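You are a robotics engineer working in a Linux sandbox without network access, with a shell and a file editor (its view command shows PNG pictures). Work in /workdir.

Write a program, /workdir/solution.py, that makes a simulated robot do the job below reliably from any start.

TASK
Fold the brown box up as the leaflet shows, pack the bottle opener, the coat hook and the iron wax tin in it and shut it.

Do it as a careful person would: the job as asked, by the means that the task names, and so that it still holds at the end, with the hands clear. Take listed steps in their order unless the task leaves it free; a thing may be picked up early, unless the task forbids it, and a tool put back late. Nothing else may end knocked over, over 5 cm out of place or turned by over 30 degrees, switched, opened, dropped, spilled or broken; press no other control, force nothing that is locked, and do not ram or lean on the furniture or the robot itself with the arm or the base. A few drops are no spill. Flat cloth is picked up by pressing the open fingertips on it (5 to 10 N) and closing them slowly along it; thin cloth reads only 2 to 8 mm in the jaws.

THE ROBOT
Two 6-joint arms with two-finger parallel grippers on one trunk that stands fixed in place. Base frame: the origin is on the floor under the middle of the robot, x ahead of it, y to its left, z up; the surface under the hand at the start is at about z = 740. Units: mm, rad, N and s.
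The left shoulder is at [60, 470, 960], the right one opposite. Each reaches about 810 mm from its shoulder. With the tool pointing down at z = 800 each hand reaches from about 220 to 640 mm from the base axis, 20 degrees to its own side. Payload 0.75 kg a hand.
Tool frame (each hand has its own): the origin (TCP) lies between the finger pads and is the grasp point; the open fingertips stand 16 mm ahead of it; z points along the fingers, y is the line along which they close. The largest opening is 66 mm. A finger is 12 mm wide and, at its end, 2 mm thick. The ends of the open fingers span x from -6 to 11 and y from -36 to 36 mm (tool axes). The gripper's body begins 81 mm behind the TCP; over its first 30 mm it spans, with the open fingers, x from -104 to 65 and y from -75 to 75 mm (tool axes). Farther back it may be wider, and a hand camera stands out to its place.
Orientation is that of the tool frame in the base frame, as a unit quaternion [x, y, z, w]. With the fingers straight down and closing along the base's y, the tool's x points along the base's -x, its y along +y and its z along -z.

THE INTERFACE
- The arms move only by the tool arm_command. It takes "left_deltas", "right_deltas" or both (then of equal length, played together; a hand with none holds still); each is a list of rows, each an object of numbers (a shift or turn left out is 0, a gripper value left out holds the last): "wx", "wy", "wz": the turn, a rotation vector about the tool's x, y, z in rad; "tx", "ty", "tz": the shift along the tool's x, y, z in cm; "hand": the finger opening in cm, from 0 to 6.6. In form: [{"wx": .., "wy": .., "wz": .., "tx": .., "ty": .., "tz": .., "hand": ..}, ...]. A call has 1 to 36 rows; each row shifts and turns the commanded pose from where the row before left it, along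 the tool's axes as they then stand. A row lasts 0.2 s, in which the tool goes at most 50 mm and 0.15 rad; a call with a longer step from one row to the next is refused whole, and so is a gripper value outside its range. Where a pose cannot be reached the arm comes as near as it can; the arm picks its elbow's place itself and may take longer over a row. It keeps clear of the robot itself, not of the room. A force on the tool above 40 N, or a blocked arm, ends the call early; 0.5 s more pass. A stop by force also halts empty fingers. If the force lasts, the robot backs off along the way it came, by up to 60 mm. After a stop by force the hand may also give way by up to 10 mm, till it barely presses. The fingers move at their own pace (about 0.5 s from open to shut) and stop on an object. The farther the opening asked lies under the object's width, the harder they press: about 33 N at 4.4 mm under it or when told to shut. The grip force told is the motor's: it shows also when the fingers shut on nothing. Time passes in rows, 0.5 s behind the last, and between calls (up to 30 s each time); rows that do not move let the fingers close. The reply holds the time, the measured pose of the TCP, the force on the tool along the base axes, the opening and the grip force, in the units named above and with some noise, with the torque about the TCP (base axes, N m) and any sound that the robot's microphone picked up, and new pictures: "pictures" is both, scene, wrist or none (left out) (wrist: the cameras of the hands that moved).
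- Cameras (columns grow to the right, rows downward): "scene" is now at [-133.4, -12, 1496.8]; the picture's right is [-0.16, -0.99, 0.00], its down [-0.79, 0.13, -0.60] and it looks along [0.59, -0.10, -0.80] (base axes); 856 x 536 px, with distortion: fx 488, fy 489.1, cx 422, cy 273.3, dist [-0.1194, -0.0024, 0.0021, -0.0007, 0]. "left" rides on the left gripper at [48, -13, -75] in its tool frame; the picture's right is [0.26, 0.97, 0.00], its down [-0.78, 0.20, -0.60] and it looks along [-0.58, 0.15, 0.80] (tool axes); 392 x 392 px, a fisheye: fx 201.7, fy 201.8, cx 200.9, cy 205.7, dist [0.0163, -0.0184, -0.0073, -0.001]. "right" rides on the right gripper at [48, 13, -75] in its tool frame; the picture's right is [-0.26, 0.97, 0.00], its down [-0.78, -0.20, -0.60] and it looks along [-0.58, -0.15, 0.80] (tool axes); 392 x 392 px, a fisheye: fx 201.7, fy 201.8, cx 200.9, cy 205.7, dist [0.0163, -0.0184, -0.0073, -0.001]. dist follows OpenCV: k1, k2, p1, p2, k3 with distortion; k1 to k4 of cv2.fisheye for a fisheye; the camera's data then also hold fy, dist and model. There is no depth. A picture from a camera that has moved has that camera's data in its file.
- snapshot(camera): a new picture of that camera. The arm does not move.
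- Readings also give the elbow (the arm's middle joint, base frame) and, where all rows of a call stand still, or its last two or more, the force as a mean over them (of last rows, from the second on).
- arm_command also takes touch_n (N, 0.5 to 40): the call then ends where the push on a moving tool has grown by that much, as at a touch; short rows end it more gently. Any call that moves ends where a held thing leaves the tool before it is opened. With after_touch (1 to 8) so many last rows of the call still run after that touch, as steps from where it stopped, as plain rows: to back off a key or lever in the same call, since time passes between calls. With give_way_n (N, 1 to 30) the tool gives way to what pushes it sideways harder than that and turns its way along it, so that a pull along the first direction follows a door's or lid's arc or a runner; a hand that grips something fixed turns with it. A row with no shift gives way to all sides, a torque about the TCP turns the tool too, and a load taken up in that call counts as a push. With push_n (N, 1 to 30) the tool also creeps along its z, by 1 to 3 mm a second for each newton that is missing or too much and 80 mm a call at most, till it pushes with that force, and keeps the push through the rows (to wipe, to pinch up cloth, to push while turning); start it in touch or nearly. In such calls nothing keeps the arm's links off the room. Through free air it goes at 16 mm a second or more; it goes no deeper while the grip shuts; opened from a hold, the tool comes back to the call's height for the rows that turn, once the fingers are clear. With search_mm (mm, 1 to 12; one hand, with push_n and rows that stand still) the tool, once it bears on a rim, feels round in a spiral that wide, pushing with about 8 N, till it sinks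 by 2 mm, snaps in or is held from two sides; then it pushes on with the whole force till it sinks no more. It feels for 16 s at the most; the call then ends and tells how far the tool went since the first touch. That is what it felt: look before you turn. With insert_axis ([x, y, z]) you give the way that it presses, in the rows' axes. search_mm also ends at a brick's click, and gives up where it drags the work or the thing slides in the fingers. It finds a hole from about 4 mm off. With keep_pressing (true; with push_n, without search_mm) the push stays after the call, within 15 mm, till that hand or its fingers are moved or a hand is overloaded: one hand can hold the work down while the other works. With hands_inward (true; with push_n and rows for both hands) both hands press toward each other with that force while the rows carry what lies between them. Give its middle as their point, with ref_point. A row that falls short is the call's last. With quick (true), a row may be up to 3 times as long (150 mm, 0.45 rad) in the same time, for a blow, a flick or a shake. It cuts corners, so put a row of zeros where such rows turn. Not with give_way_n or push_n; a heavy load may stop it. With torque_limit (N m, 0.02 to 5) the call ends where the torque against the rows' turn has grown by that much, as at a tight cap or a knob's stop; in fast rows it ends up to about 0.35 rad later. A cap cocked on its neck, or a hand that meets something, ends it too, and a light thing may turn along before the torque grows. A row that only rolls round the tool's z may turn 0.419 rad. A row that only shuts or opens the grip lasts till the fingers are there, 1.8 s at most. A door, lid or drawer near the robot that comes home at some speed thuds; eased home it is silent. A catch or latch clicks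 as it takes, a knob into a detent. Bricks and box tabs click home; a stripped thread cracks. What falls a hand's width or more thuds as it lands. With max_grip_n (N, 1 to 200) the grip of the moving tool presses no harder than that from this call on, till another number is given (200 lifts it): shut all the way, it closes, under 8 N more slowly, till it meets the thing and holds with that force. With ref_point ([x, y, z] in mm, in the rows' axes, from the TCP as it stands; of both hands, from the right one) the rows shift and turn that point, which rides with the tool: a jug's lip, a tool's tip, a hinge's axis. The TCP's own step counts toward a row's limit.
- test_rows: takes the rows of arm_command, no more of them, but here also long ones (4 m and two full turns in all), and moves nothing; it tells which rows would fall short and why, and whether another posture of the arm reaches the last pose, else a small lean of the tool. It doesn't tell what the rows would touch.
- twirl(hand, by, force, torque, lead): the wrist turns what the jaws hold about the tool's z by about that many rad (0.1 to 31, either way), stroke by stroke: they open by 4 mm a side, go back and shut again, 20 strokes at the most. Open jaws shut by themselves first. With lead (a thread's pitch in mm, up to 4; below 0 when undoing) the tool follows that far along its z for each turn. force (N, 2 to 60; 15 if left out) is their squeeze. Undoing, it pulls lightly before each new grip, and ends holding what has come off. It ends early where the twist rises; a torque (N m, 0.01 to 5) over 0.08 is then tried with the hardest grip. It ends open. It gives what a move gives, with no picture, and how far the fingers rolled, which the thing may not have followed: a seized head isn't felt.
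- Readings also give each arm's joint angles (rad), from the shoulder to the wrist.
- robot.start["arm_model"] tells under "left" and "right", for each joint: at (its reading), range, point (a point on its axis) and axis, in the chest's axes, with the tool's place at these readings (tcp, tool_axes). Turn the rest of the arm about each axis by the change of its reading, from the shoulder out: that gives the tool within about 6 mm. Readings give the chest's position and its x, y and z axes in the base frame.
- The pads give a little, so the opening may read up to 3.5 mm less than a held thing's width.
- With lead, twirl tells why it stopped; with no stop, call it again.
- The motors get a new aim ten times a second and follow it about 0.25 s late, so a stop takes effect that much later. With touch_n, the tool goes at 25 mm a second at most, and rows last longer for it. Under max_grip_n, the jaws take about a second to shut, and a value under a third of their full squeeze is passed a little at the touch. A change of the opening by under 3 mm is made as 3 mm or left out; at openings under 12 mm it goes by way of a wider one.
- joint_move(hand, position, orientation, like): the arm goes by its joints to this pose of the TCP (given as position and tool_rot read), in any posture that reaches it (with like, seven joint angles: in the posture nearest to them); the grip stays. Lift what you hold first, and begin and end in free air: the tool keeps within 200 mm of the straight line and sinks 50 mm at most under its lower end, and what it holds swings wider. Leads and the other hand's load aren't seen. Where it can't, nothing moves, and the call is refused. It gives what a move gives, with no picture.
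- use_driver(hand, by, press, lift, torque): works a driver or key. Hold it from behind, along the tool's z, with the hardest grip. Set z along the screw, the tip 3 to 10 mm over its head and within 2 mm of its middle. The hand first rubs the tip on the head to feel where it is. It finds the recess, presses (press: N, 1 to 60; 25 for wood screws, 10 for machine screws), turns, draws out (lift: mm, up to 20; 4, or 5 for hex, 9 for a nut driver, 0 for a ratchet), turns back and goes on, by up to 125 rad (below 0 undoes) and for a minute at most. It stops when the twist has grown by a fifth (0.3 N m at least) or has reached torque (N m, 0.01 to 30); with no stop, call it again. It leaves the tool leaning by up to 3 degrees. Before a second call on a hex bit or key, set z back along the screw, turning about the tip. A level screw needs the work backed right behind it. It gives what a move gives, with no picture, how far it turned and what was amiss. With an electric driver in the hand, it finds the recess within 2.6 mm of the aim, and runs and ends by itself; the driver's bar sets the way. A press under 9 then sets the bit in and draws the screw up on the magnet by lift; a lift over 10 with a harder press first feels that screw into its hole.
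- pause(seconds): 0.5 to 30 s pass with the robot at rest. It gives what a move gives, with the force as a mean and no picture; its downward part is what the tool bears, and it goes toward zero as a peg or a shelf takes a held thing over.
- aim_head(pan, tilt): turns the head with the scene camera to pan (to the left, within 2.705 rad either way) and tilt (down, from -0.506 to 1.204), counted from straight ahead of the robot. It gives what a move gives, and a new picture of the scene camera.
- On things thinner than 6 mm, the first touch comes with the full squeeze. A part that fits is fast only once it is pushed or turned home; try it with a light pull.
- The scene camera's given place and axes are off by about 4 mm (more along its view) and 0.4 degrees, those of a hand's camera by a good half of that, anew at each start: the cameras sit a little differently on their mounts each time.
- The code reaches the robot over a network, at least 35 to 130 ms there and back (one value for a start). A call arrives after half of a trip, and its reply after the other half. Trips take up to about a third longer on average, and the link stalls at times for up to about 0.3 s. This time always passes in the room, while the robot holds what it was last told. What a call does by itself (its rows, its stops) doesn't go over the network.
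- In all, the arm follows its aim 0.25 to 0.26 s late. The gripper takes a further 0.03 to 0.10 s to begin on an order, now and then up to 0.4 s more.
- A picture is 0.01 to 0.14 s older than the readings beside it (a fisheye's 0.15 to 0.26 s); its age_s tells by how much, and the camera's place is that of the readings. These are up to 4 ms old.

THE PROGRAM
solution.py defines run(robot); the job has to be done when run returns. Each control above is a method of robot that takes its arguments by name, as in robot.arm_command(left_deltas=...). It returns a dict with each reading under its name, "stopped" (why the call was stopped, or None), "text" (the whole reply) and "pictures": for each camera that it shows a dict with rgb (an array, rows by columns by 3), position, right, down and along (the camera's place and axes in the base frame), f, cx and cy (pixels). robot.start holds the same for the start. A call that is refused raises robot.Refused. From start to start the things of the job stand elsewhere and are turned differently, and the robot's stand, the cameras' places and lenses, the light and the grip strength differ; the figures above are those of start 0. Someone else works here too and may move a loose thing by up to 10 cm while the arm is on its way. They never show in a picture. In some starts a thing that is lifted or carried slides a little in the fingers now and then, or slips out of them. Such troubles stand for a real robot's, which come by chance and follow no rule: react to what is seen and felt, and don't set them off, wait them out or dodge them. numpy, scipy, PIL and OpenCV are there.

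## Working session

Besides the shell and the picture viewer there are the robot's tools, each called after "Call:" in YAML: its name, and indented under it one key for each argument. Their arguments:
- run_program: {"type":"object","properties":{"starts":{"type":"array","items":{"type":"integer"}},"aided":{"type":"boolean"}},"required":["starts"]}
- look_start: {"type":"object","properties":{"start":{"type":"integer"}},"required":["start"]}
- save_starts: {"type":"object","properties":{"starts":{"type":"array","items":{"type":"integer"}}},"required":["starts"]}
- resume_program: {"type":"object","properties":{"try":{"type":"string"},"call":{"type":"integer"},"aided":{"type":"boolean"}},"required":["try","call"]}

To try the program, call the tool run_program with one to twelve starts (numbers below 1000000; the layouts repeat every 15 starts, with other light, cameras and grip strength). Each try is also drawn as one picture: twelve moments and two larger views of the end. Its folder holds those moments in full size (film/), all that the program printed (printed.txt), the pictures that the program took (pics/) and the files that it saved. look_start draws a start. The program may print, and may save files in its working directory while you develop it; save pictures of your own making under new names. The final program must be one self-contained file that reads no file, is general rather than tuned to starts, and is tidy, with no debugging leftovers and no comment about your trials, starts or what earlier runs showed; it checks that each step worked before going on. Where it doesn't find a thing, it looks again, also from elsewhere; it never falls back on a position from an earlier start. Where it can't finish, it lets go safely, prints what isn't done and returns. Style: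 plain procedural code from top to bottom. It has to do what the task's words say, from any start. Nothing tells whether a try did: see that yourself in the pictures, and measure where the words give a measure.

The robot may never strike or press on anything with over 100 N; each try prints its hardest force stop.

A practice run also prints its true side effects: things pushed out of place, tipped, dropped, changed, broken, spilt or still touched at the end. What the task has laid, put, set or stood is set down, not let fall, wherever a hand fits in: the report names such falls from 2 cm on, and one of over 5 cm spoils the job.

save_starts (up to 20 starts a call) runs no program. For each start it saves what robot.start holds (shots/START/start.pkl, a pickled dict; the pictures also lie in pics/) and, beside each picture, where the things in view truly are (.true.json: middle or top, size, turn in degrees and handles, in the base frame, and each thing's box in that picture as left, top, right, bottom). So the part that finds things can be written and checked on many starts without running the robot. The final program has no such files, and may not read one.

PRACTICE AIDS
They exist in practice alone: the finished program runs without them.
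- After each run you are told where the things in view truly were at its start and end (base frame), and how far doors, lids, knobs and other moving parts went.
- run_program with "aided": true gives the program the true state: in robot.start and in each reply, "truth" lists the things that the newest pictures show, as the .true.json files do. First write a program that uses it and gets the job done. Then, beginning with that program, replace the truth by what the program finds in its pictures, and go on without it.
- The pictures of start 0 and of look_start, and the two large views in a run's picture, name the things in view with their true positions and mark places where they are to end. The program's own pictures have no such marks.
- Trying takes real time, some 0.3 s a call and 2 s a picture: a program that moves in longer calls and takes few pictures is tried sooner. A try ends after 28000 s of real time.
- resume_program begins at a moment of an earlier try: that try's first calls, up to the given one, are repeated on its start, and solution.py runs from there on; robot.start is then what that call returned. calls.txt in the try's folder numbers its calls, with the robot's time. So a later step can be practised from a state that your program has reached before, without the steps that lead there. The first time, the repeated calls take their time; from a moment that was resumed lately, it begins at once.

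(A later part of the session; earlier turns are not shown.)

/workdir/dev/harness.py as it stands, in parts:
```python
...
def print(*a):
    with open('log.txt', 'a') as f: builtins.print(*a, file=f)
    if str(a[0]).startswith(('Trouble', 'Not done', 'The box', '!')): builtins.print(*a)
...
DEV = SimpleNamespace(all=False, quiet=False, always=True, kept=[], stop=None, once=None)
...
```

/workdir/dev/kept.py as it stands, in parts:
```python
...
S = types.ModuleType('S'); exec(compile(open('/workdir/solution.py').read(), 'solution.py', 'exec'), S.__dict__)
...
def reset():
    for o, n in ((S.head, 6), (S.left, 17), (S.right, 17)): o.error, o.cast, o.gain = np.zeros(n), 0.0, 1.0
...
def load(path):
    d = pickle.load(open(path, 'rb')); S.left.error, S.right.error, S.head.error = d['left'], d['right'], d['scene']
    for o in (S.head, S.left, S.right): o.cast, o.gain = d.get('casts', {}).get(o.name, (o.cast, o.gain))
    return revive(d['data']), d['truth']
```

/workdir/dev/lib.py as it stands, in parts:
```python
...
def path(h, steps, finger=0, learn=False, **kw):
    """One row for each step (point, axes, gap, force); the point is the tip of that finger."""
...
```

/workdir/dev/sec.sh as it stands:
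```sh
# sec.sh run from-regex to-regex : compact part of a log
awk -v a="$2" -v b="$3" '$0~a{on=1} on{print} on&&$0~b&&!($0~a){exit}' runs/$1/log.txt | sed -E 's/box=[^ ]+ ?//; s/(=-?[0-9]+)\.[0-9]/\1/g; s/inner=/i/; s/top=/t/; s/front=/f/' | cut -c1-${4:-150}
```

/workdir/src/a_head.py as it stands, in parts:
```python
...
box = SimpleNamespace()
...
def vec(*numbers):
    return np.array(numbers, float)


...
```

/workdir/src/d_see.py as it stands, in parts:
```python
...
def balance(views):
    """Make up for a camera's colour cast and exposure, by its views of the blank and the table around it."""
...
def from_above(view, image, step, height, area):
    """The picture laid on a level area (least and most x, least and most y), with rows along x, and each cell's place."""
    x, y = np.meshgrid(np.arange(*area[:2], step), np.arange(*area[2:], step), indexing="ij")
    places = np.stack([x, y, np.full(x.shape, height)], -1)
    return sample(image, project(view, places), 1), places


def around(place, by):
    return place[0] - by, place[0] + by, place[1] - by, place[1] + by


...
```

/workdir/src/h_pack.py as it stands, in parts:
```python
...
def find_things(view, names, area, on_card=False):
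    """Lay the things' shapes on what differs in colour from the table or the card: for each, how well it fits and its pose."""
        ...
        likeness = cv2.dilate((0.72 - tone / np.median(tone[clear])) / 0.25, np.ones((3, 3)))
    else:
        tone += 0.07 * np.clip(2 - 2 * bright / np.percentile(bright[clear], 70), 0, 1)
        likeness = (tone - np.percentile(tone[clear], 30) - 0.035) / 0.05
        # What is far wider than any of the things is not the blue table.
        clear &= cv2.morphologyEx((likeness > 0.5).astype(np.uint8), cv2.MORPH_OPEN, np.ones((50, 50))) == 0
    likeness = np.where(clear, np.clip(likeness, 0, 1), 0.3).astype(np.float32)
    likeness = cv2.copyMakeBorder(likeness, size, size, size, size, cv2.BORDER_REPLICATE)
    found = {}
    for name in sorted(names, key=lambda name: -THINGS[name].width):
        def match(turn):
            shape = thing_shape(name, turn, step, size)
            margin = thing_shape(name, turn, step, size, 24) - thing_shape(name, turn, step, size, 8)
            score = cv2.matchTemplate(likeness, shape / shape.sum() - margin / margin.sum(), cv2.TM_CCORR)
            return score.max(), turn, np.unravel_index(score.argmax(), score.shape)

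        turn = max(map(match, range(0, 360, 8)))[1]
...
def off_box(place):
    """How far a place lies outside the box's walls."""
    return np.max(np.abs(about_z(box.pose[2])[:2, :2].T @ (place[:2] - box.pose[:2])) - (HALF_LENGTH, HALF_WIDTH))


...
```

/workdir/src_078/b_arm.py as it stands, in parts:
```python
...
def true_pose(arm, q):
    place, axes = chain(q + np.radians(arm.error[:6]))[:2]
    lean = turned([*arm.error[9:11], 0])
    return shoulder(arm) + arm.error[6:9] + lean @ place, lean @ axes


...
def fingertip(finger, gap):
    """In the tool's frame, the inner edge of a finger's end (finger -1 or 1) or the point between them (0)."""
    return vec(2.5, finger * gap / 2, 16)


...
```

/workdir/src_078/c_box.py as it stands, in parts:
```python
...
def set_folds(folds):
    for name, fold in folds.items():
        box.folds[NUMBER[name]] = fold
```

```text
truly, at the end (base frame, mm): brown box middle [342.0, 36.0, 741.0], turned 0.0 degrees; bottle opener middle [294.0, 41.0, 751.0], turned 91.0 degrees; brown box inside top [342.0, 38.0, 743.0], turned 0.0 degrees; coat hook middle [368.0, 39.0, 752.0], turned -89.0 degrees; iron wax tin middle [339.0, 15.0, 752.0], turned -129.0 degrees; brown box back wall middle [342.0, 114.0, 766.0], turned to 87.6 degrees (shut 90.0, open 0.0); brown box left back ear middle [278.0, 109.0, 766.0], turned to 90.2 degrees (shut 90.0, open 0.0); brown box right back ear middle [406.0, 109.0, 766.0], turned to 90.0 degrees (shut 90.0, open 0.0); scrap tray middle [427.0, -680.0, 752.0], turned -90.0 degrees; brown box lid middle [342.0, 43.0, 788.0], turned to 94.2 degrees (shut 90.0, open 0.0); brown box wall top middle [342.0, -37.0, 791.0], turned to 81.0 degrees (shut 90.0, open 0.0); brown box front wall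 middle [342.0, -41.0, 766.0], turned to 89.5 degrees (shut 90.0, open 0.0); brown box inner wall middle [342.0, -34.0, 767.0], turned to 98.0 degrees (shut 90.0, open 0.0); brown box left lid wing middle [255.0, 41.0, 769.0], turned to 91.5 degrees (shut 90.0, open 0.0); brown box right lid wing middle [429.0, 41.0, 769.0], turned to 88.4 degrees (shut 90.0, open 0.0); brown box lid flap middle [342.0, -29.0, 766.0], turned to 85.5 degrees (shut 90.0, open 0.0)
truly, parts that move: brown box left front ear turns from 90 (shut) to 0 (open) degrees: -0 at the start, -31.3 to 146.5 on the way, 89.6 at the end; brown box left side turns from 90 (shut) to 0 (open) degrees: 0 at the start, 0 to 147.6 on the way, 89.7 at the end; brown box front wall turns from 90 (shut) to 0 (open) degrees: -0 at the start, -0.3 to 90.6 on the way, 89.5 at the end; brown box wall top turns from 90 (shut) to 0 (open) degrees: -0 at the start, -0.2 to 98.1 on the way, 81 at the end; brown box inner wall turns from 90 (shut) to 0 (open) degrees: 0 at the start, -1.3 to 108.8 on the way, 98 at the end; brown box left back ear turns from 90 (shut) to 0 (open) degrees: 0 at the start, -31.3 to 157.5 on the way, 90.2 at the end; brown box back wall turns from 90 (shut) to 0 (open) degrees: -0 at the start, -0.9 to 90.6 on the way, 87.6 at the end; brown box right front ear turns from 90 (shut) to 0 (open) degrees: -0 at the start, -21.5 to 147.7 on the way, 89.6 at the end
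Trouble in folding the sides: the left arm was stopped on its way
Trouble in locking the front wall: the right arm was stopped on its way
The box is folded, packed and shut.

start 1052: the program ran to its end; ended at 1333 s after 752 calls; force stops 1, the hardest at 40 N; side effects: none; picture: runs/082_start1052/film.png
truly, at the start (base frame, mm): brown box middle [448.0, 73.0, 741.0], turned -21.0 degrees; bottle opener middle [345.0, -273.0, 748.0], turned -87.0 degrees; brown box inside top [448.0, 75.0, 743.0], turned -21.0 degrees; coat hook middle [528.0, -336.0, 749.0], turned 5.0 degrees; iron wax tin middle [459.0, -231.0, 749.0], turned 28.0 degrees; brown box inner wall middle [392.0, -73.0, 741.0], turned to 0.0 degrees (shut 90.0, open 0.0); brown box wall top middle [402.0, -48.0, 741.0], turned to -0.0 degrees (shut 90.0, open 0.0); brown box left front ear middle [303.0, 18.0, 741.0], turned to -0.0 degrees (shut 90.0, open 0.0); brown box left side middle [339.0, 114.0, 741.0], turned to 0.0 degrees (shut 90.0, open 0.0); brown box front wall middle [412.0, -22.0, 741.0], turned to -0.0 degrees (shut 90.0, open 0.0); brown box right front ear middle [520.0, -64.0, 741.0], turned to -0.0 degrees (shut 90.0, open 0.0); brown box left back ear middle [375.0, 208.0, 741.0], turned to 0.0 degrees (shut 90.0, open 0.0); brown box back wall middle [483.0, 168.0, 741.0], turned to -0.0 degrees (shut 90.0, open 0.0); brown box right side middle [556.0, 32.0, 741.0], turned to 0.0 degrees (shut 90.0, open 0.0); brown box left lid wing middle [420.0, 298.0, 741.0], turned to 0.0 degrees (shut 90.0, open 0.0); brown box lid middle [518.0, 257.0, 741.0], turned to 0.0 degrees (shut 90.0, open 0.0)
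truly, at the end (base frame, mm): brown box middle [344.0, 36.0, 741.0], turned 0.0 degrees; bottle opener middle [295.0, 37.0, 751.0], turned 90.0 degrees; brown box inside top [344.0, 38.0, 743.0], turned 0.0 degrees; brown box back wall middle [344.0, 113.0, 766.0], turned to 88.0 degrees (shut 90.0, open 0.0); brown box left back ear middle [280.0, 108.0, 766.0], turned to 92.9 degrees (shut 90.0, open 0.0); brown box right back ear middle [408.0, 108.0, 766.0], turned to 92.6 degrees (shut 90.0, open 0.0); brown box lid middle [344.0, 43.0, 788.0], turned to 94.3 degrees (shut 90.0, open 0.0); brown box wall top middle [344.0, -38.0, 791.0], turned to 81.4 degrees (shut 90.0, open 0.0); brown box front wall middle [344.0, -41.0, 766.0], turned to 89.5 degrees (shut 90.0, open 0.0); brown box left lid wing middle [257.0, 41.0, 769.0], turned to 90.8 degrees (shut 90.0, open 0.0); brown box inner wall middle [344.0, -34.0, 767.0], turned to 97.7 degrees (shut 90.0, open 0.0); brown box right lid wing middle [431.0, 40.0, 769.0], turned to 90.1 degrees (shut 90.0, open 0.0); brown box left side middle [252.0, 36.0, 766.0], turned to 89.7 degrees (shut 90.0, open 0.0); brown box right side middle [436.0, 35.0, 766.0], turned to 89.7 degrees (shut 90.0, open 0.0)
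truly, parts that move: brown box inner wall turns from 90 (shut) to 0 (open) degrees: 0 at the start, 0 to 109.2 on the way, 97.7 at the end; brown box wall top turns from 90 (shut) to 0 (open) degrees: -0 at the start, -0.2 to 98.3 on the way, 81.4 at the end; brown box left front ear turns from 90 (shut) to 0 (open) degrees: -0 at the start, -27.9 to 148.1 on the way, 89.6 at the end; brown box left side turns from 90 (shut) to 0 (open) degrees: 0 at the start, 0 to 148.2 on the way, 89.7 at the end; brown box front wall turns from 90 (shut) to 0 (open) degrees: -0 at the start, -1.2 to 90.6 on the way, 89.5 at the end; brown box right front ear turns from 90 (shut) to 0 (open) degrees: -0 at the start, -21.6 to 148.5 on the way, 89.6 at the end; brown box left back ear turns from 90 (shut) to 0 (open) degrees: 0 at the start, -28.1 to 157.5 on the way, 92.9 at the end; brown box back wall turns from 90 (shut) to 0 (open) degrees: -0 at the start, -1.2 to 90.7 on the way, 88 at the end
Trouble in folding the sides: the left arm was stopped on its way
The box is folded, packed and shut.

start 1013: the program ran to its end; ended at 1377 s after 746 calls; force stops 0; side effects: none; picture: runs/082_start1013/film.png
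truly, at the start (base frame, mm): brown box middle [441.0, 164.0, 741.0], turned 0.0 degrees; bottle opener middle [375.0, -138.0, 748.0], turned 12.0 degrees; brown box inside top [441.0, 166.0, 743.0], turned 0.0 degrees; coat hook middle [643.0, -240.0, 749.0], turned 4.0 degrees; iron wax tin middle [375.0, -242.0, 749.0], turned -61.0 degrees; brown box left front ear middle [326.0, 61.0, 741.0], turned to -0.0 degrees (shut 90.0, open 0.0); brown box left side middle [325.0, 164.0, 741.0], turned to 0.0 degrees (shut 90.0, open 0.0); brown box front wall middle [442.0, 63.0, 741.0], turned to -0.0 degrees (shut 90.0, open 0.0); brown box wall top middle [442.0, 35.0, 741.0], turned to -0.0 degrees (shut 90.0, open 0.0); brown box inner wall middle [442.0, 8.0, 741.0], turned to -0.0 degrees (shut 90.0, open 0.0); brown box left back ear middle [325.0, 264.0, 741.0], turned to 0.0 degrees (shut 90.0, open 0.0); brown box back wall middle [441.0, 266.0, 741.0], turned to -0.0 degrees (shut 90.0, open 0.0); brown box right front ear middle [558.0, 63.0, 741.0], turned to -0.0 degrees (shut 90.0, open 0.0); brown box right side middle [557.0, 165.0, 741.0], turned to 0.0 degrees (shut 90.0, open 0.0); brown box left lid wing middle [334.0, 364.0, 741.0], turned to 0.0 degrees (shut 90.0, open 0.0); brown box right back ear middle [557.0, 266.0, 741.0], turned to 0.0 degrees (shut 90.0, open 0.0)
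truly, at the end (base frame, mm): brown box middle [341.0, 40.0, 741.0], turned 0.0 degrees; bottle opener middle [292.0, 43.0, 751.0], turned 89.0 degrees; brown box inside top [341.0, 42.0, 743.0], turned 0.0 degrees; iron wax tin middle [339.0, 21.0, 752.0], turned 30.0 degrees; brown box back wall middle [342.0, 118.0, 766.0], turned to 87.6 degrees (shut 90.0, open 0.0); scrap tray middle [477.0, -630.0, 752.0], turned -90.0 degrees; brown box left back ear middle [278.0, 114.0, 766.0], turned to 89.4 degrees (shut 90.0, open 0.0); brown box right back ear middle [406.0, 113.0, 766.0], turned to 89.5 degrees (shut 90.0, open 0.0); brown box lid middle [341.0, 47.0, 788.0], turned to 94.5 degrees (shut 90.0, open 0.0); brown box wall top middle [341.0, -33.0, 791.0], turned to 80.5 degrees (shut 90.0, open 0.0); brown box front wall middle [341.0, -37.0, 766.0], turned to 89.5 degrees (shut 90.0, open 0.0); brown box left lid wing middle [255.0, 45.0, 769.0], turned to 92.3 degrees (shut 90.0, open 0.0); brown box inner wall middle [341.0, -30.0, 767.0], turned to 98.5 degrees (shut 90.0, open 0.0); brown box left side middle [250.0, 41.0, 766.0], turned to 89.6 degrees (shut 90.0, open 0.0); brown box right lid wing middle [428.0, 44.0, 769.0], turned to 90.8 degrees (shut 90.0, open 0.0); brown box lid flap middle [341.0, -25.0, 765.0], turned to 85.3 degrees (shut 90.0, open 0.0)
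truly, parts that move: brown box left front ear turns from 90 (shut) to 0 (open) degrees: -0 at the start, -38.8 to 147.3 on the way, 89.6 at the end; brown box left side turns from 90 (shut) to 0 (open) degrees: 0 at the start, 0 to 149.2 on the way, 89.6 at the end; brown box front wall turns from 90 (shut) to 0 (open) degrees: -0 at the start, -0.6 to 90.6 on the way, 89.5 at the end; brown box wall top turns from 90 (shut) to 0 (open) degrees: -0 at the start, -0.2 to 98.3 on the way, 80.5 at the end; brown box inner wall turns from 90 (shut) to 0 (open) degrees: -0 at the start, -1.4 to 110.1 on the way, 98.5 at the end; brown box left back ear turns from 90 (shut) to 0 (open) degrees: 0 at the start, -38.7 to 156.7 on the way, 89.4 at the end; brown box back wall turns from 90 (shut) to 0 (open) degrees: -0 at the start, -0.8 to 90.6 on the way, 87.6 at the end; brown box right front ear turns from 90 (shut) to 0 (open) degrees: -0 at the start, -23.6 to 148.2 on the way, 89.6 at the end
Trouble in locking the front wall: the right arm was stopped on its way
The box is folded, packed and shut.

start 1046: the program ran to its end; ended at 1486 s after 834 calls; force stops 0; side effects: none; picture: runs/082_start1046/film.png
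truly, at the start (base frame, mm): brown box middle [424.0, 92.0, 741.0], turned -15.0 degrees; bottle opener middle [414.0, -218.0, 748.0], turned 165.0 degrees; brown box inside top [424.0, 93.0, 743.0], turned -15.0 degrees; coat hook middle [531.0, -126.0, 749.0], turned 5.0 degrees; iron wax tin middle [593.0, -215.0, 749.0], turned 67.0 degrees; brown box left side middle [312.0, 123.0, 741.0], turned to 0.0 degrees (shut 90.0, open 0.0); brown box left front ear middle [284.0, 24.0, 741.0], turned to -0.0 degrees (shut 90.0, open 0.0); brown box front wall middle [397.0, -6.0, 741.0], turned to -0.0 degrees (shut 90.0, open 0.0); brown box left back ear middle [339.0, 220.0, 741.0], turned to 0.0 degrees (shut 90.0, open 0.0); brown box wall top middle [389.0, -33.0, 741.0], turned to -0.0 degrees (shut 90.0, open 0.0); brown box back wall middle [451.0, 189.0, 741.0], turned to -0.0 degrees (shut 90.0, open 0.0); brown box inner wall middle [382.0, -59.0, 741.0], turned to 0.0 degrees (shut 90.0, open 0.0); brown box right side middle [536.0, 61.0, 741.0], turned to 0.0 degrees (shut 90.0, open 0.0); brown box right front ear middle [508.0, -38.0, 741.0], turned to -0.0 degrees (shut 90.0, open 0.0); brown box left lid wing middle [375.0, 313.0, 741.0], turned to 0.0 degrees (shut 90.0, open 0.0); brown box right back ear middle [562.0, 158.0, 741.0], turned to 0.0 degrees (shut 90.0, open 0.0)
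truly, at the end (base frame, mm): brown box middle [340.0, 45.0, 741.0], turned 0.0 degrees; bottle opener middle [291.0, 50.0, 751.0], turned 90.0 degrees; brown box inside top [340.0, 47.0, 743.0], turned 0.0 degrees; coat hook middle [531.0, -126.0, 749.0], turned 5.0 degrees; iron wax tin middle [593.0, -215.0, 749.0], turned 67.0 degrees; brown box lid flap middle [340.0, 269.0, 882.0], turned to 58.2 degrees (shut 90.0, open 0.0); brown box lid middle [340.0, 216.0, 817.0], turned to 0.1 degrees (shut 90.0, open 0.0); brown box left lid wing middle [253.0, 206.0, 834.0], turned to 91.0 degrees (shut 90.0, open 0.0); brown box right lid wing middle [426.0, 206.0, 834.0], turned to 91.8 degrees (shut 90.0, open 0.0); brown box back wall middle [340.0, 141.0, 757.0], turned to 38.8 degrees (shut 90.0, open 0.0); scrap tray middle [427.0, -630.0, 752.0], turned -90.0 degrees; brown box left back ear middle [276.0, 117.0, 766.0], turned to 92.9 degrees (shut 90.0, open 0.0); brown box right back ear middle [404.0, 117.0, 766.0], turned to 92.6 degrees (shut 90.0, open 0.0); brown box wall top middle [340.0, -28.0, 791.0], turned to 81.2 degrees (shut 90.0, open 0.0); brown box left side middle [248.0, 45.0, 766.0], turned to 89.7 degrees (shut 90.0, open 0.0); brown box front wall middle [340.0, -32.0, 766.0], turned to 89.5 degrees (shut 90.0, open 0.0)
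truly, parts that move: brown box left side turns from 90 (shut) to 0 (open) degrees: 0 at the start, 0 to 150.7 on the way, 89.7 at the end; brown box left front ear turns from 90 (shut) to 0 (open) degrees: -0 at the start, -38.7 to 147.4 on the way, 89.6 at the end; brown box front wall turns from 90 (shut) to 0 (open) degrees: -0 at the start, -0.9 to 90.5 on the way, 89.5 at the end; brown box left back ear turns from 90 (shut) to 0 (open) degrees: 0 at the start, -39.1 to 157.9 on the way, 92.9 at the end; brown box wall top turns from 90 (shut) to 0 (open) degrees: -0 at the start, -0.2 to 98.1 on the way, 81.2 at the end; brown box back wall turns from 90 (shut) to 0 (open) degrees: -0 at the start, -1 to 85.2 on the way, 38.8 at the end; brown box inner wall turns from 90 (shut) to 0 (open) degrees: 0 at the start, -1.1 to 110.1 on the way, 97.9 at the end; brown box right side turns from 90 (shut) to 0 (open) degrees: 0 at the start, 0 to 148.2 on the way, 89.1 at the end
Trouble in packing the things: the coat hook is not to be seen
Trouble in packing the things: the coat hook is not to be seen
Trouble in packing the things: the coat hook is not to be seen
Trouble in packing the things: the coat hook is not to be seen
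Trouble in packing the things: the coat hook is not to be seen
Trouble in packing the things: the coat hook is not to be seen
Not done: packing the things

start 1030: the program ran to its end; ended at 1368 s after 784 calls; force stops 0; side effects: none; picture: runs/082_start1030/film.png
truly, at the start (base frame, mm): brown box middle [406.0, 96.0, 741.0], turned 34.0 degrees; bottle opener middle [322.0, -144.0, 748.0], turned 157.0 degrees; brown box inside top [405.0, 97.0, 743.0], turned 34.0 degrees; coat hook middle [400.0, -255.0, 749.0], turned -89.0 degrees; iron wax tin middle [521.0, -321.0, 749.0], turned 31.0 degrees; brown box left side middle [310.0, 31.0, 741.0], turned to 0.0 degrees (shut 90.0, open 0.0); brown box left front ear middle [367.0, -54.0, 741.0], turned to -0.0 degrees (shut 90.0, open 0.0); brown box left back ear middle [254.0, 115.0, 741.0], turned to 0.0 degrees (shut 90.0, open 0.0); brown box front wall middle [462.0, 11.0, 741.0], turned to -0.0 degrees (shut 90.0, open 0.0); brown box back wall middle [350.0, 180.0, 741.0], turned to -0.0 degrees (shut 90.0, open 0.0); brown box wall top middle [478.0, -12.0, 741.0], turned to -0.0 degrees (shut 90.0, open 0.0); brown box inner wall middle [493.0, -35.0, 741.0], turned to -0.0 degrees (shut 90.0, open 0.0); brown box right side middle [503.0, 160.0, 741.0], turned to 0.0 degrees (shut 90.0, open 0.0); brown box left lid wing middle [207.0, 204.0, 741.0], turned to 0.0 degrees (shut 90.0, open 0.0); brown box lid middle [297.0, 260.0, 741.0], turned to -0.0 degrees (shut 90.0, open 0.0); brown box right front ear middle [560.0, 75.0, 741.0], turned to -0.0 degrees (shut 90.0, open 0.0)
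truly, at the end (base frame, mm): brown box middle [344.0, 41.0, 741.0], turned 0.0 degrees; bottle opener middle [295.0, 41.0, 751.0], turned 91.0 degrees; brown box inside top [344.0, 42.0, 743.0], turned 0.0 degrees; coat hook middle [368.0, 48.0, 752.0], turned -89.0 degrees; brown box back wall middle [343.0, 118.0, 766.0], turned to 87.8 degrees (shut 90.0, open 0.0); brown box left back ear middle [279.0, 112.0, 766.0], turned to 92.0 degrees (shut 90.0, open 0.0); brown box right back ear middle [407.0, 113.0, 766.0], turned to 92.1 degrees (shut 90.0, open 0.0); scrap tray middle [427.0, -680.0, 752.0], turned -90.0 degrees; brown box lid middle [344.0, 47.0, 788.0], turned to 94.3 degrees (shut 90.0, open 0.0); brown box wall top middle [344.0, -33.0, 791.0], turned to 80.8 degrees (shut 90.0, open 0.0); brown box front wall middle [344.0, -36.0, 766.0], turned to 89.5 degrees (shut 90.0, open 0.0); brown box left lid wing middle [257.0, 44.0, 769.0], turned to 91.3 degrees (shut 90.0, open 0.0); brown box inner wall middle [344.0, -29.0, 767.0], turned to 98.2 degrees (shut 90.0, open 0.0); brown box right lid wing middle [430.0, 46.0, 769.0], turned to 92.0 degrees (shut 90.0, open 0.0); brown box left side middle [252.0, 40.0, 766.0], turned to 89.7 degrees (shut 90.0, open 0.0); brown box lid flap middle [344.0, -25.0, 765.0], turned to 85.5 degrees (shut 90.0, open 0.0)
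truly, parts that move: brown box left side turns from 90 (shut) to 0 (open) degrees: 0 at the start, 0 to 149.5 on the way, 89.7 at the end; brown box left front ear turns from 90 (shut) to 0 (open) degrees: -0 at the start, -39.9 to 147.2 on the way, 89.6 at the end; brown box left back ear turns from 90 (shut) to 0 (open) degrees: 0 at the start, -39.8 to 157.6 on the way, 92 at the end; brown box front wall turns from 90 (shut) to 0 (open) degrees: -0 at the start, -1.9 to 90.5 on the way, 89.5 at the end; brown box back wall turns from 90 (shut) to 0 (open) degrees: -0 at the start, -0.9 to 90.6 on the way, 87.8 at the end; brown box wall top turns from 90 (shut) to 0 (open) degrees: -0 at the start, -0.2 to 97.9 on the way, 80.8 at the end; brown box inner wall turns from 90 (shut) to 0 (open) degrees: -0 at the start, -1.3 to 110.1 on the way, 98.2 at the end; brown box right side turns from 90 (shut) to 0 (open) degrees: 0 at the start, 0 to 147.3 on the way, 89.7 at the end
The box is folded, packed and shut.

start 30: the program ran to its end; ended at 1417 s after 841 calls; force stops 0; side effects: none; picture: runs/082_start30/film.png
truly, at the start (base frame, mm): brown box middle [433.0, 9.0, 741.0], turned -1.0 degrees; bottle opener middle [263.0, -197.0, 748.0], turned 95.0 degrees; brown box inside top [433.0, 11.0, 743.0], turned -1.0 degrees; coat hook middle [492.0, -203.0, 749.0], turned 150.0 degrees; iron wax tin middle [345.0, -226.0, 749.0], turned 75.0 degrees; brown box left side middle [317.0, 11.0, 741.0], turned to 0.0 degrees (shut 90.0, open 0.0); brown box left back ear middle [318.0, 111.0, 741.0], turned to 0.0 degrees (shut 90.0, open 0.0); brown box back wall middle [434.0, 111.0, 741.0], turned to -0.0 degrees (shut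 90.0, open 0.0); brown box left front ear middle [316.0, -92.0, 741.0], turned to -0.0 degrees (shut 90.0, open 0.0); brown box front wall middle [432.0, -92.0, 741.0], turned to -0.0 degrees (shut 90.0, open 0.0); brown box wall top middle [431.0, -120.0, 741.0], turned to -0.0 degrees (shut 90.0, open 0.0); brown box inner wall middle [431.0, -147.0, 741.0], turned to -0.0 degrees (shut 90.0, open 0.0); brown box left lid wing middle [329.0, 211.0, 741.0], turned to 0.0 degrees (shut 90.0, open 0.0); brown box lid middle [435.0, 207.0, 741.0], turned to 0.0 degrees (shut 90.0, open 0.0); brown box right side middle [549.0, 8.0, 741.0], turned to 0.0 degrees (shut 90.0, open 0.0); brown box right back ear middle [550.0, 109.0, 741.0], turned to 0.0 degrees (shut 90.0, open 0.0)
truly, at the end (base frame, mm): brown box middle [342.0, 37.0, 741.0], turned 0.0 degrees; bottle opener middle [294.0, 42.0, 751.0], turned 90.0 degrees; brown box inside top [342.0, 39.0, 743.0], turned 0.0 degrees; coat hook middle [492.0, -203.0, 749.0], turned 150.0 degrees; iron wax tin middle [345.0, -226.0, 749.0], turned 75.0 degrees; brown box lid flap middle [343.0, 261.0, 881.0], turned to 57.9 degrees (shut 90.0, open 0.0); brown box lid middle [343.0, 208.0, 817.0], turned to -0.0 degrees (shut 90.0, open 0.0); brown box left lid wing middle [256.0, 199.0, 833.0], turned to 91.0 degrees (shut 90.0, open 0.0); brown box right lid wing middle [429.0, 198.0, 833.0], turned to 91.4 degrees (shut 90.0, open 0.0); brown box back wall middle [342.0, 133.0, 757.0], turned to 38.7 degrees (shut 90.0, open 0.0); brown box left back ear middle [278.0, 109.0, 766.0], turned to 93.1 degrees (shut 90.0, open 0.0); brown box right back ear middle [407.0, 109.0, 767.0], turned to 92.6 degrees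 (shut 90.0, open 0.0); scrap tray middle [377.0, -730.0, 752.0], turned -90.0 degrees; brown box wall top middle [342.0, -37.0, 791.0], turned to 80.3 degrees (shut 90.0, open 0.0); brown box front wall middle [342.0, -40.0, 766.0], turned to 89.5 degrees (shut 90.0, open 0.0); brown box inner wall middle [342.0, -33.0, 768.0], turned to 98.7 degrees (shut 90.0, open 0.0)
truly, parts that move: brown box left side turns from 90 (shut) to 0 (open) degrees: 0 at the start, 0 to 148.8 on the way, 89.5 at the end; brown box left back ear turns from 90 (shut) to 0 (open) degrees: 0 at the start, -30.9 to 158.1 on the way, 93.1 at the end; brown box back wall turns from 90 (shut) to 0 (open) degrees: -0 at the start, -1 to 85 on the way, 38.7 at the end; brown box left front ear turns from 90 (shut) to 0 (open) degrees: -0 at the start, -30.3 to 146.7 on the way, 89.6 at the end; brown box front wall turns from 90 (shut) to 0 (open) degrees: -0 at the start, -1.6 to 90.6 on the way, 89.5 at the end; brown box wall top turns from 90 (shut) to 0 (open) degrees: -0 at the start, -0.2 to 98.4 on the way, 80.3 at the end; brown box inner wall turns from 90 (shut) to 0 (open) degrees: -0 at the start, -1.1 to 109.8 on the way, 98.7 at the end; brown box left lid wing turns from 90 (shut) to 0 (open) degrees: 0 at the start, 0 to 153.3 on the way, 91 at the end
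Trouble in packing the things: the coat hook is not to be seen
Trouble in packing the things: the coat hook is not to be seen
Trouble in packing the things: the coat hook is not to be seen
Trouble in packing the things: the coat hook is not to be seen
Trouble in packing the things: the coat hook is not to be seen
Trouble in packing the things: the coat hook is not to be seen
Not done: packing the things

start 40: the program ran to its end; ended at 1247 s after 712 calls; force stops 0; side effects: none; picture: runs/082_start40/film.png
truly, at the start (base frame, mm): brown box middle [406.0, 96.0, 741.0], turned 34.0 degrees; bottle opener middle [322.0, -144.0, 748.0], turned 157.0 degrees; brown box inside top [405.0, 97.0, 743.0], turned 34.0 degrees; coat hook middle [400.0, -255.0, 749.0], turned -89.0 degrees; iron wax tin middle [521.0, -321.0, 749.0], turned 31.0 degrees; brown box left side middle [310.0, 31.0, 741.0], turned to 0.0 degrees (shut 90.0, open 0.0); brown box left front ear middle [367.0, -54.0, 741.0], turned to -0.0 degrees (shut 90.0, open 0.0); brown box back wall middle [350.0, 180.0, 741.0], turned to -0.0 degrees (shut 90.0, open 0.0); brown box left back ear middle [254.0, 115.0, 741.0], turned to 0.0 degrees (shut 90.0, open 0.0); brown box front wall middle [462.0, 11.0, 741.0], turned to -0.0 degrees (shut 90.0, open 0.0); brown box inner wall middle [493.0, -35.0, 741.0], turned to -0.0 degrees (shut 90.0, open 0.0); brown box lid middle [297.0, 260.0, 741.0], turned to -0.0 degrees (shut 90.0, open 0.0); brown box left lid wing middle [207.0, 204.0, 741.0], turned to 0.0 degrees (shut 90.0, open 0.0); brown box wall top middle [478.0, -12.0, 741.0], turned to -0.0 degrees (shut 90.0, open 0.0); brown box right side middle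 [503.0, 160.0, 741.0], turned to 0.0 degrees (shut 90.0, open 0.0); brown box right back ear middle [447.0, 244.0, 741.0], turned to 0.0 degrees (shut 90.0, open 0.0)
truly, at the end (base frame, mm): brown box middle [339.0, 37.0, 741.0], turned 0.0 degrees; bottle opener middle [293.0, 37.0, 751.0], turned 90.0 degrees; brown box inside top [339.0, 39.0, 743.0], turned 0.0 degrees; brown box back wall middle [339.0, 115.0, 766.0], turned to 87.7 degrees (shut 90.0, open 0.0); brown box left back ear middle [275.0, 110.0, 766.0], turned to 90.9 degrees (shut 90.0, open 0.0); brown box right back ear middle [403.0, 110.0, 766.0], turned to 91.0 degrees (shut 90.0, open 0.0); scrap tray middle [427.0, -680.0, 752.0], turned -90.0 degrees; brown box lid middle [339.0, 44.0, 788.0], turned to 94.2 degrees (shut 90.0, open 0.0); brown box wall top middle [339.0, -37.0, 791.0], turned to 82.4 degrees (shut 90.0, open 0.0); brown box front wall middle [339.0, -40.0, 766.0], turned to 89.5 degrees (shut 90.0, open 0.0); brown box left lid wing middle [253.0, 42.0, 769.0], turned to 91.2 degrees (shut 90.0, open 0.0); brown box right lid wing middle [425.0, 41.0, 769.0], turned to 93.1 degrees (shut 90.0, open 0.0); brown box inner wall middle [339.0, -33.0, 767.0], turned to 96.7 degrees (shut 90.0, open 0.0); brown box left side middle [248.0, 37.0, 766.0], turned to 89.8 degrees (shut 90.0, open 0.0); brown box lid flap middle [339.0, -28.0, 766.0], turned to 85.6 degrees (shut 90.0, open 0.0); brown box right side middle [431.0, 37.0, 766.0], turned to 89.7 degrees (shut 90.0, open 0.0)
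truly, parts that move: brown box left side turns from 90 (shut) to 0 (open) degrees: 0 at the start, 0 to 153.7 on the way, 89.8 at the end; brown box left front ear turns from 90 (shut) to 0 (open) degrees: -0 at the start, -55.4 to 147.7 on the way, 89.6 at the end; brown box back wall turns from 90 (shut) to 0 (open) degrees: -0 at the start, -0.3 to 90.6 on the way, 87.7 at the end; brown box left back ear turns from 90 (shut) to 0 (open) degrees: 0 at the start, -55.3 to 157.6 on the way, 90.9 at the end; brown box front wall turns from 90 (shut) to 0 (open) degrees: -0 at the start, -0.5 to 90.5 on the way, 89.5 at the end; brown box inner wall turns from 90 (shut) to 0 (open) degrees: -0 at the start, -1 to 106.8 on the way, 96.7 at the end; brown box lid turns from 90 (shut) to 0 (open) degrees: -0 at the start, -0.8 to 94.2 on the way, 94.2 at the end; brown box left lid wing turns from 90 (shut) to 0 (open) degrees: 0 at the start, 0 to 153.3 on the way, 91.2 at the end
Trouble in locking the front wall: the right arm was stopped on its way
The box is folded, packed and shut.
```

```bash
cd /workdir; for k in 1049 1046 30; do echo == $k; grep -h "cast" runs/082_start$k/log.txt | cut -c1-80; sh dev/sec.sh runs/082_start$k 10 11 150 | grep -E "found|close|inside" | head -12; done; ls runs/082_start30/*close* | head
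```

```text
== 1049
#29 cast -0.116 0.79 head -0.040 0.97 
#67 cast -0.018 0.80 head -0.040 0.97 
== 1046
#29 cast 0.001 0.82 head -0.013 0.87 
#68 cast -0.014 0.87 head -0.013 0.87 
== 30
#29 cast -0.046 0.86 head -0.046 0.91 
#68 cast -0.039 0.89 head -0.046 0.91 
runs/082_start30/0586_close.pkl
runs/082_start30/0620_close.pkl
runs/082_start30/0623_close.pkl
runs/082_start30/0626_close.pkl
runs/082_start30/0638_close.pkl
runs/082_start30/0641_close.pkl
runs/082_start30/0644_close.pkl
runs/082_start30/0658_close.pkl
runs/082_start30/0661_close.pkl
runs/082_start30/0664_close.pklawk: fatal: cannot open file `runs/runs/082_start1049/log.txt' for reading: No such file or directory
awk: fatal: cannot open file `runs/runs/082_start1046/log.txt' for reading: No such file or directory
awk: fatal: cannot open file `runs/runs/082_start30/log.txt' for reading: No such file or directory
```

```bash
cd /workdir; for k in 1049 1046 30; do echo == $k; grep -E "found|close|inside" runs/082_start$k/log.txt | cut -c1-130 | head -9; done; cat > dev/closes.py <<'E'
import sys,glob; sys.path.insert(0,'/workdir/dev')
from kept import *
ims=[]
for f in sys.argv[2:]:
    v,T=load(f); name=sys.argv[1]; t=T[name]; b=T['brown box']
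    S.box.pose=S.vec(b['centre'][0]+2.2,b['centre'][1]-1.7,b['yaw']+.4); S.box.folds=np.zeros(len(S.PANELS)); S.set_folds({'near':90,'far':90,'front':90,'top':90,'inner':90,'back':38})
    r=S.find_things(v,[name],S.around(S.vec(*t['centre'][:2]),150)); print(f,r)
    L=cv2.resize(S.DEV.like[48:-48,48:-48],(392,392))
    ims.append(np.vstack([v.rgb[...,::-1].astype(np.uint8),np.dstack([L*255]*3).astype(np.uint8)]))
cv2.imwrite('/workdir/pics/closes.png',np.hstack(ims))
E
python3 dev/closes.py "coat hook" $(ls runs/082_start1049/*close* | sed -n 3p) $(ls runs/082_start1046/*close* | sed -n 2p) $(ls runs/082_start30/*close* | sed -n 2p)
```

```text
== 1049
#624 found iron 0.91 [ 512. -214.  358.] bott 0.94 [ 320.  -107.5  229. ] coat 0.85 [ 371. -292.   45.] 
#627 close 0.72 [ 321.5 -109.   230.5] 
#653 inside 0.89 [297.9  41.   91. ] [299.4  46.9  90.8] box=342,40,0/0/0
#658 found iron 0.91 [ 513.5 -214.   358. ] coat 0.85 [ 371. -292.   45.] 
#661 close 0.47 [ 371.  -293.5   45. ] 
#664 found iron 0.31 [ 249.5 -455.5  358. ] coat 0.52 [ 371. -295.   45.] 
#667 found iron 0.77 [ 509.  -212.5  358. ] coat 0.57 [ 369.5 -295.    45. ] 
#670 close 0.42 [ 483.5 -415.   177.5] 
#673 found iron 0.84 [ 510.5 -209.5  358. ] coat 0.55 [ 369.5 -293.5   45. ] 
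== 1046
#648 found iron 0.89 [ 603.5 -217.   358. ] bott 0.91 [ 417.5 -218.5  165. ] coat 0.75 [ 537.5 -125.5    5. ] 
#651 close 0.73 [ 419. -220.  165.] 
#677 inside 0.88 [295.2  47.4  91. ] [296.7  47.5  90.5] 
#682 found iron 0.89 [ 603.5 -217.   358. ] coat 0.74 [ 537.5 -125.5    3.5] 
#685 close 0.51 [ 537.5 -127.     5. ] 
#688 found iron 0.21 [ 444.5 -407.5  358. ] coat 0.37 [ 537.5 -124.     5. ] 
#691 found iron 0.75 [ 599.  -215.5  358. ] coat 0.42 [ 539.  -125.5    3.5] 
#694 found iron 0.79 [ 605. -211.  358.] coat 0.75 [ 537.5 -122.5    6.5] 
#697 close 0.50 [ 537.5 -127.     3.5] 
== 30
#583 found iron 0.95 [ 356.  -224.5  358. ] bott 0.87 [ 269.  -194.5   94.5] coat 0.67 [ 498.5 -199.   152. ] 
#586 close 0.78 [ 272. -196.   96.] 
#612 inside 0.89 [300.2  42.5  89.5] [301.6  44.   90.6] box=342,37,0/0/0
#617 found iron 0.95 [ 356.  -224.5  358. ] coat 0.69 [ 500.  -199.   150.5] 
#620 close 0.58 [ 498.5 -197.5  152. ] 
#623 close 0.57 [ 498.5 -197.5  152. ] 
#626 close 0.58 [ 498.5 -197.5  152. ] 
#629 found iron 0.81 [ 353. -223.  358.] coat 0.28 [ 189.5 -217.    89.5] 
#632 found iron 0.83 [ 353. -223.  358.] coat 0.47 [ 500.  -199.   150.5] 
runs/082_start1049/0670_close.pkl {'coat hook': (np.float32(0.42940164), array([ 483. , -414.5,  179. ]))}
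runs/082_start1046/0685_close.pkl {'coat hook': (np.float32(0.50074744), array([ 537. , -127.5,    5. ]))}
runs/082_start30/0620_close.pkl {'coat hook': (np.float32(0.572902), array([ 498. , -197. ,  150.5]))}
```

View /workdir/pics/closes.png

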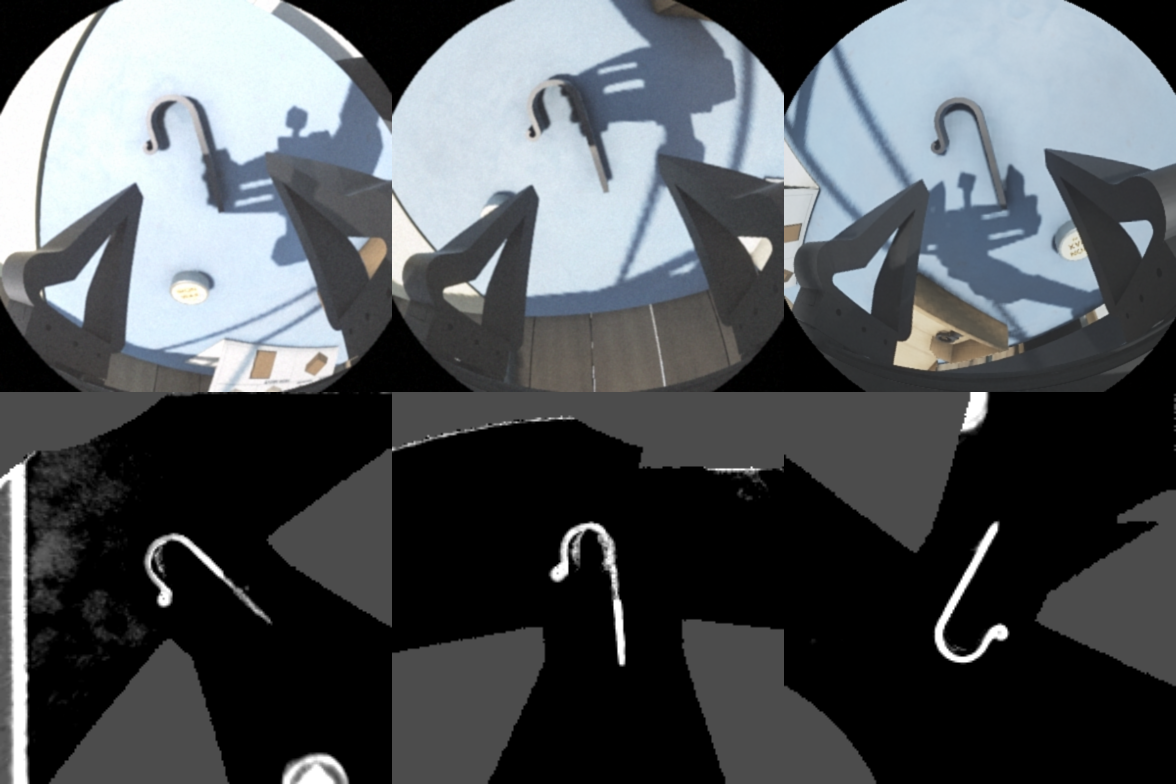

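```bash
cd /workdir; cat > dev/things_eval.py <<'E'
"""Scores of true and false detections on all kept close views and head views."""
import sys,glob,json,os,re; sys.path.insert(0,'/workdir/dev')
from kept import *
from multiprocessing import Pool
cv2.setNumThreads(1)
def setbox(b):
    S.box.pose=S.vec(b['centre'][0]+2.2,b['centre'][1]-1.7,b['yaw']+.4); S.box.folds=np.zeros(len(S.PANELS))
    S.set_folds({'near':90,'far':90,'front':90,'top':90,'inner':90,'back':38,'flap':58,'near wing':90,'far wing':90,**{f'{a} {b} ear':90 for a in ('near','far') for b in ('front','back')}})
def one(d):
    out=[]; reset()
    f=sorted(glob.glob(d+'/*survey_right.pkl'))
    if not f: return out
    (views,_),_=load(f[-1]); S.balance(views[:1]); S.balance(views[1:])
    log=open(d+'/log.txt').read()
    heads=[f'{d}/{int(n):04d}_seen.pkl' for n in re.findall(r'#(\d+) found',log)]
    heads=[h for h in heads if os.path.exists(h)][:3]
    for f in sorted(glob.glob(d+'/*close.pkl'))[:4]+heads+sorted(glob.glob(d+'/*packed.pkl')):
        v,T=load(f); setbox(T['brown box']); kind=f.split('_')[-1][:-4]
        if kind=='seen': v=v[0][0]
        ins=[n for n in S.THINGS if n in T and S.off_box(S.vec(*T[n]['centre'][:2]))<0]
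        on=[n for n in S.THINGS if n in T and n not in ins]
        if kind=='close':
            tip=S.true_pose(S.right,v.q); at=tip[0]+tip[1]@S.fingertip(0,0)
            n=min(on or ins,key=lambda n:np.linalg.norm(at[:2]-T[n]['centre'][:2])); sets=[([n],S.around(S.vec(*T[n]['centre'][:2]),150),False)]
            sets+=[([m],sets[0][1],False) for m in S.THINGS if m!=n]
        elif kind=='seen': sets=[(on,S.BESIDE_BOX,False)]+[(on+[m],S.BESIDE_BOX,False) for m in ins]
        else: sets=[(ins,S.around(S.box.pose,85),True)]+[(ins+[m],S.around(S.box.pose,85),True) for m in on]
        for k,(names,area,card) in enumerate(sets):
            r=S.find_things(v,names,area,card)
            for n in (names if k==0 else names[-1:]):
                s,p=r[n]; e=p[:2]-T[n]['centre'][:2]-S.vec(4,1); dy=(p[2]-T[n]['yaw']+180)%360-180
                ok=np.linalg.norm(e)<16 and (abs(dy)<12 or 'tin' in n)
                if k==0 or not ok: out.append((kind,n,k==0,ok,float(s),*e,dy,f[14:]))
    return out
if __name__=='__main__':
    R=sum(Pool(os.cpu_count()).map(one,sorted(glob.glob('/workdir/runs/07[678]_start*')+glob.glob('/workdir/runs/08[2-9]_start*'))),[])
    np.set_printoptions(precision=2,suppress=True)
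    for kind in ('seen','close','packed'):
        for n in S.THINGS:
            t=[r for r in R if r[0]==kind and r[1]==n and r[2] and r[3]]; m=[r for r in R if r[0]==kind and r[1]==n and r[2] and not r[3]]; f=[r for r in R if r[0]==kind and r[1]==n and not r[2]]
            print(kind,n[:6],len(t),'true',np.percentile([r[4] for r in t],[0,5,50]),'sd',np.std([r[5:8] for r in t],0),'false',np.percentile([r[4] for r in f] or [0],[50,95,100]),min(t,key=lambda r:r[4])[-1],'MISSED',[(round(r[4],2),r[-1]) for r in m][:3])
E
nproc; time python3 dev/things_eval.py
```

```text
2
seen bottle 26 true [0.69 0.78 0.92] sd [2.05 2.08 0.59] false [0.54 0.67 0.68] 078_start37/0591_seen.pkl MISSED [(0.58, '082_start1053/0608_seen.pkl')]
seen coat h 64 true [0.61 0.64 0.81] sd [2.59 2.61 2.09] false [0.37 0.4  0.41] 082_start1029/0673_seen.pkl MISSED [(0.4, '082_start1053/0648_seen.pkl')]
seen iron w 79 true [0.6  0.76 0.87] sd [ 3.02  2.06 70.79] false [0. 0. 0.] 082_start1053/0677_seen.pkl MISSED [(0.7, '082_start1053/0608_seen.pkl'), (0.68, '082_start1053/0648_seen.pkl')]
close bottle 27 true [0.71 0.74 0.87] sd [2.46 1.94 0.7 ] false [0.45 0.51 0.58] 082_start1049/0627_close.pkl MISSED []
close coat h 41 true [0.46 0.5  0.71] sd [2.83 2.7  1.23] false [0.41 0.53 0.55] 082_start1049/0661_close.pkl MISSED [(0.43, '082_start1049/0670_close.pkl'), (0.41, '082_start1049/0676_close.pkl')]
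close iron w 23 true [0.65 0.87 0.93] sd [ 2.51  1.98 72.29] false [0.43 0.55 0.62] 082_start1052/0696_close.pkl MISSED []
packed bottle 74 true [0.52 0.58 0.88] sd [3.44 1.87 2.58] false [0. 0. 0.] 082_start1013/0705_packed.pkl MISSED [(0.56, '082_start1013/0682_packed.pkl')]
packed coat h 48 true [0.66 0.75 0.8 ] sd [2.87 1.89 0.68] false [0.14 0.27 0.41] 082_start1029/0715_packed.pkl MISSED []
packed iron w 23 true [0.53 0.58 0.73] sd [  2.56   2.1  119.91] false [0.54 0.65 0.68] 082_start1029/0715_packed.pkl MISSED [(0.56, '082_start1013/0705_packed.pkl')]
real	0m41.341s
user	1m11.385s
sys	0m2.154s
```

```bash
cd /workdir; cat > dev/show_like.py <<'E'
import sys; sys.path.insert(0,'/workdir/dev')
from things_eval import *
ims=[]
for f in sys.argv[1:]:
    v,T=load('runs/'+f+'.pkl'); setbox(T['brown box']); kind=f.split('_')[-1]
    if kind=='seen': v=v[0][0]
    ins=[n for n in S.THINGS if n in T and S.off_box(S.vec(*T[n]['centre'][:2]))<0]; on=[n for n in S.THINGS if n in T and n not in ins]
    if kind=='close':
        tip=S.true_pose(S.right,v.q); at=tip[0]+tip[1]@S.fingertip(0,0)
        n=min(on or ins,key=lambda n:np.linalg.norm(at[:2]-T[n]['centre'][:2])); a=[n],S.around(S.vec(*T[n]['centre'][:2]),150),False
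    else: a=(on,S.BESIDE_BOX,False) if kind=='seen' else (ins,S.around(S.box.pose,85),True)
    r=S.find_things(v,*a); print(f,{k:(round(float(s),2),p.round()) for k,(s,p) in r.items()})
    rgb=np.dstack([S.from_above(v,v.rgb[...,c],1.5,749,a[1])[0] for c in (2,1,0)])
    L=S.DEV.like0 if hasattr(S.DEV,'like0') else S.DEV.like
    ims.append(np.vstack([cv2.resize(rgb,(330,330)).astype(np.uint8),np.dstack([cv2.resize(L[48:-48,48:-48],(330,330))*255]*3).astype(np.uint8)]))
cv2.imwrite('/workdir/pics/closes.png',np.hstack(ims))
E
sed -i 's/^    found = {}$/    DEV.like0 = likeness.copy()\n    found = {}/; /^    DEV.like = likeness$/d' src/h_pack.py; sh dev/mk.sh
python3 dev/show_like.py 082_start1053/0608_seen 082_start1029/0715_packed 082_start1013/0705_packed 082_start1052/0696_close
```

```text
082_start1053/0608_seen {'iron wax tin': (0.7, array([ 394., -186.,  358.])), 'bottle opener': (0.58, array([ 502., -286.,  131.])), 'coat hook': (0.81, array([ 491., -295.,  298.]))}
082_start1029/0715_packed {'iron wax tin': (0.53, array([347.,  24., 358.])), 'bottle opener': (0.8, array([297.,  46.,  90.])), 'coat hook': (0.66, array([374.,  51., 272.]))}
082_start1013/0705_packed {'iron wax tin': (0.56, array([377.,  75., 358.])), 'bottle opener': (0.52, array([299.,  38.,  88.])), 'coat hook': (0.77, array([377.,  42., 270.]))}
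082_start1052/0696_close {'iron wax tin': (0.65, array([ 459., -226.,  358.]))}
```

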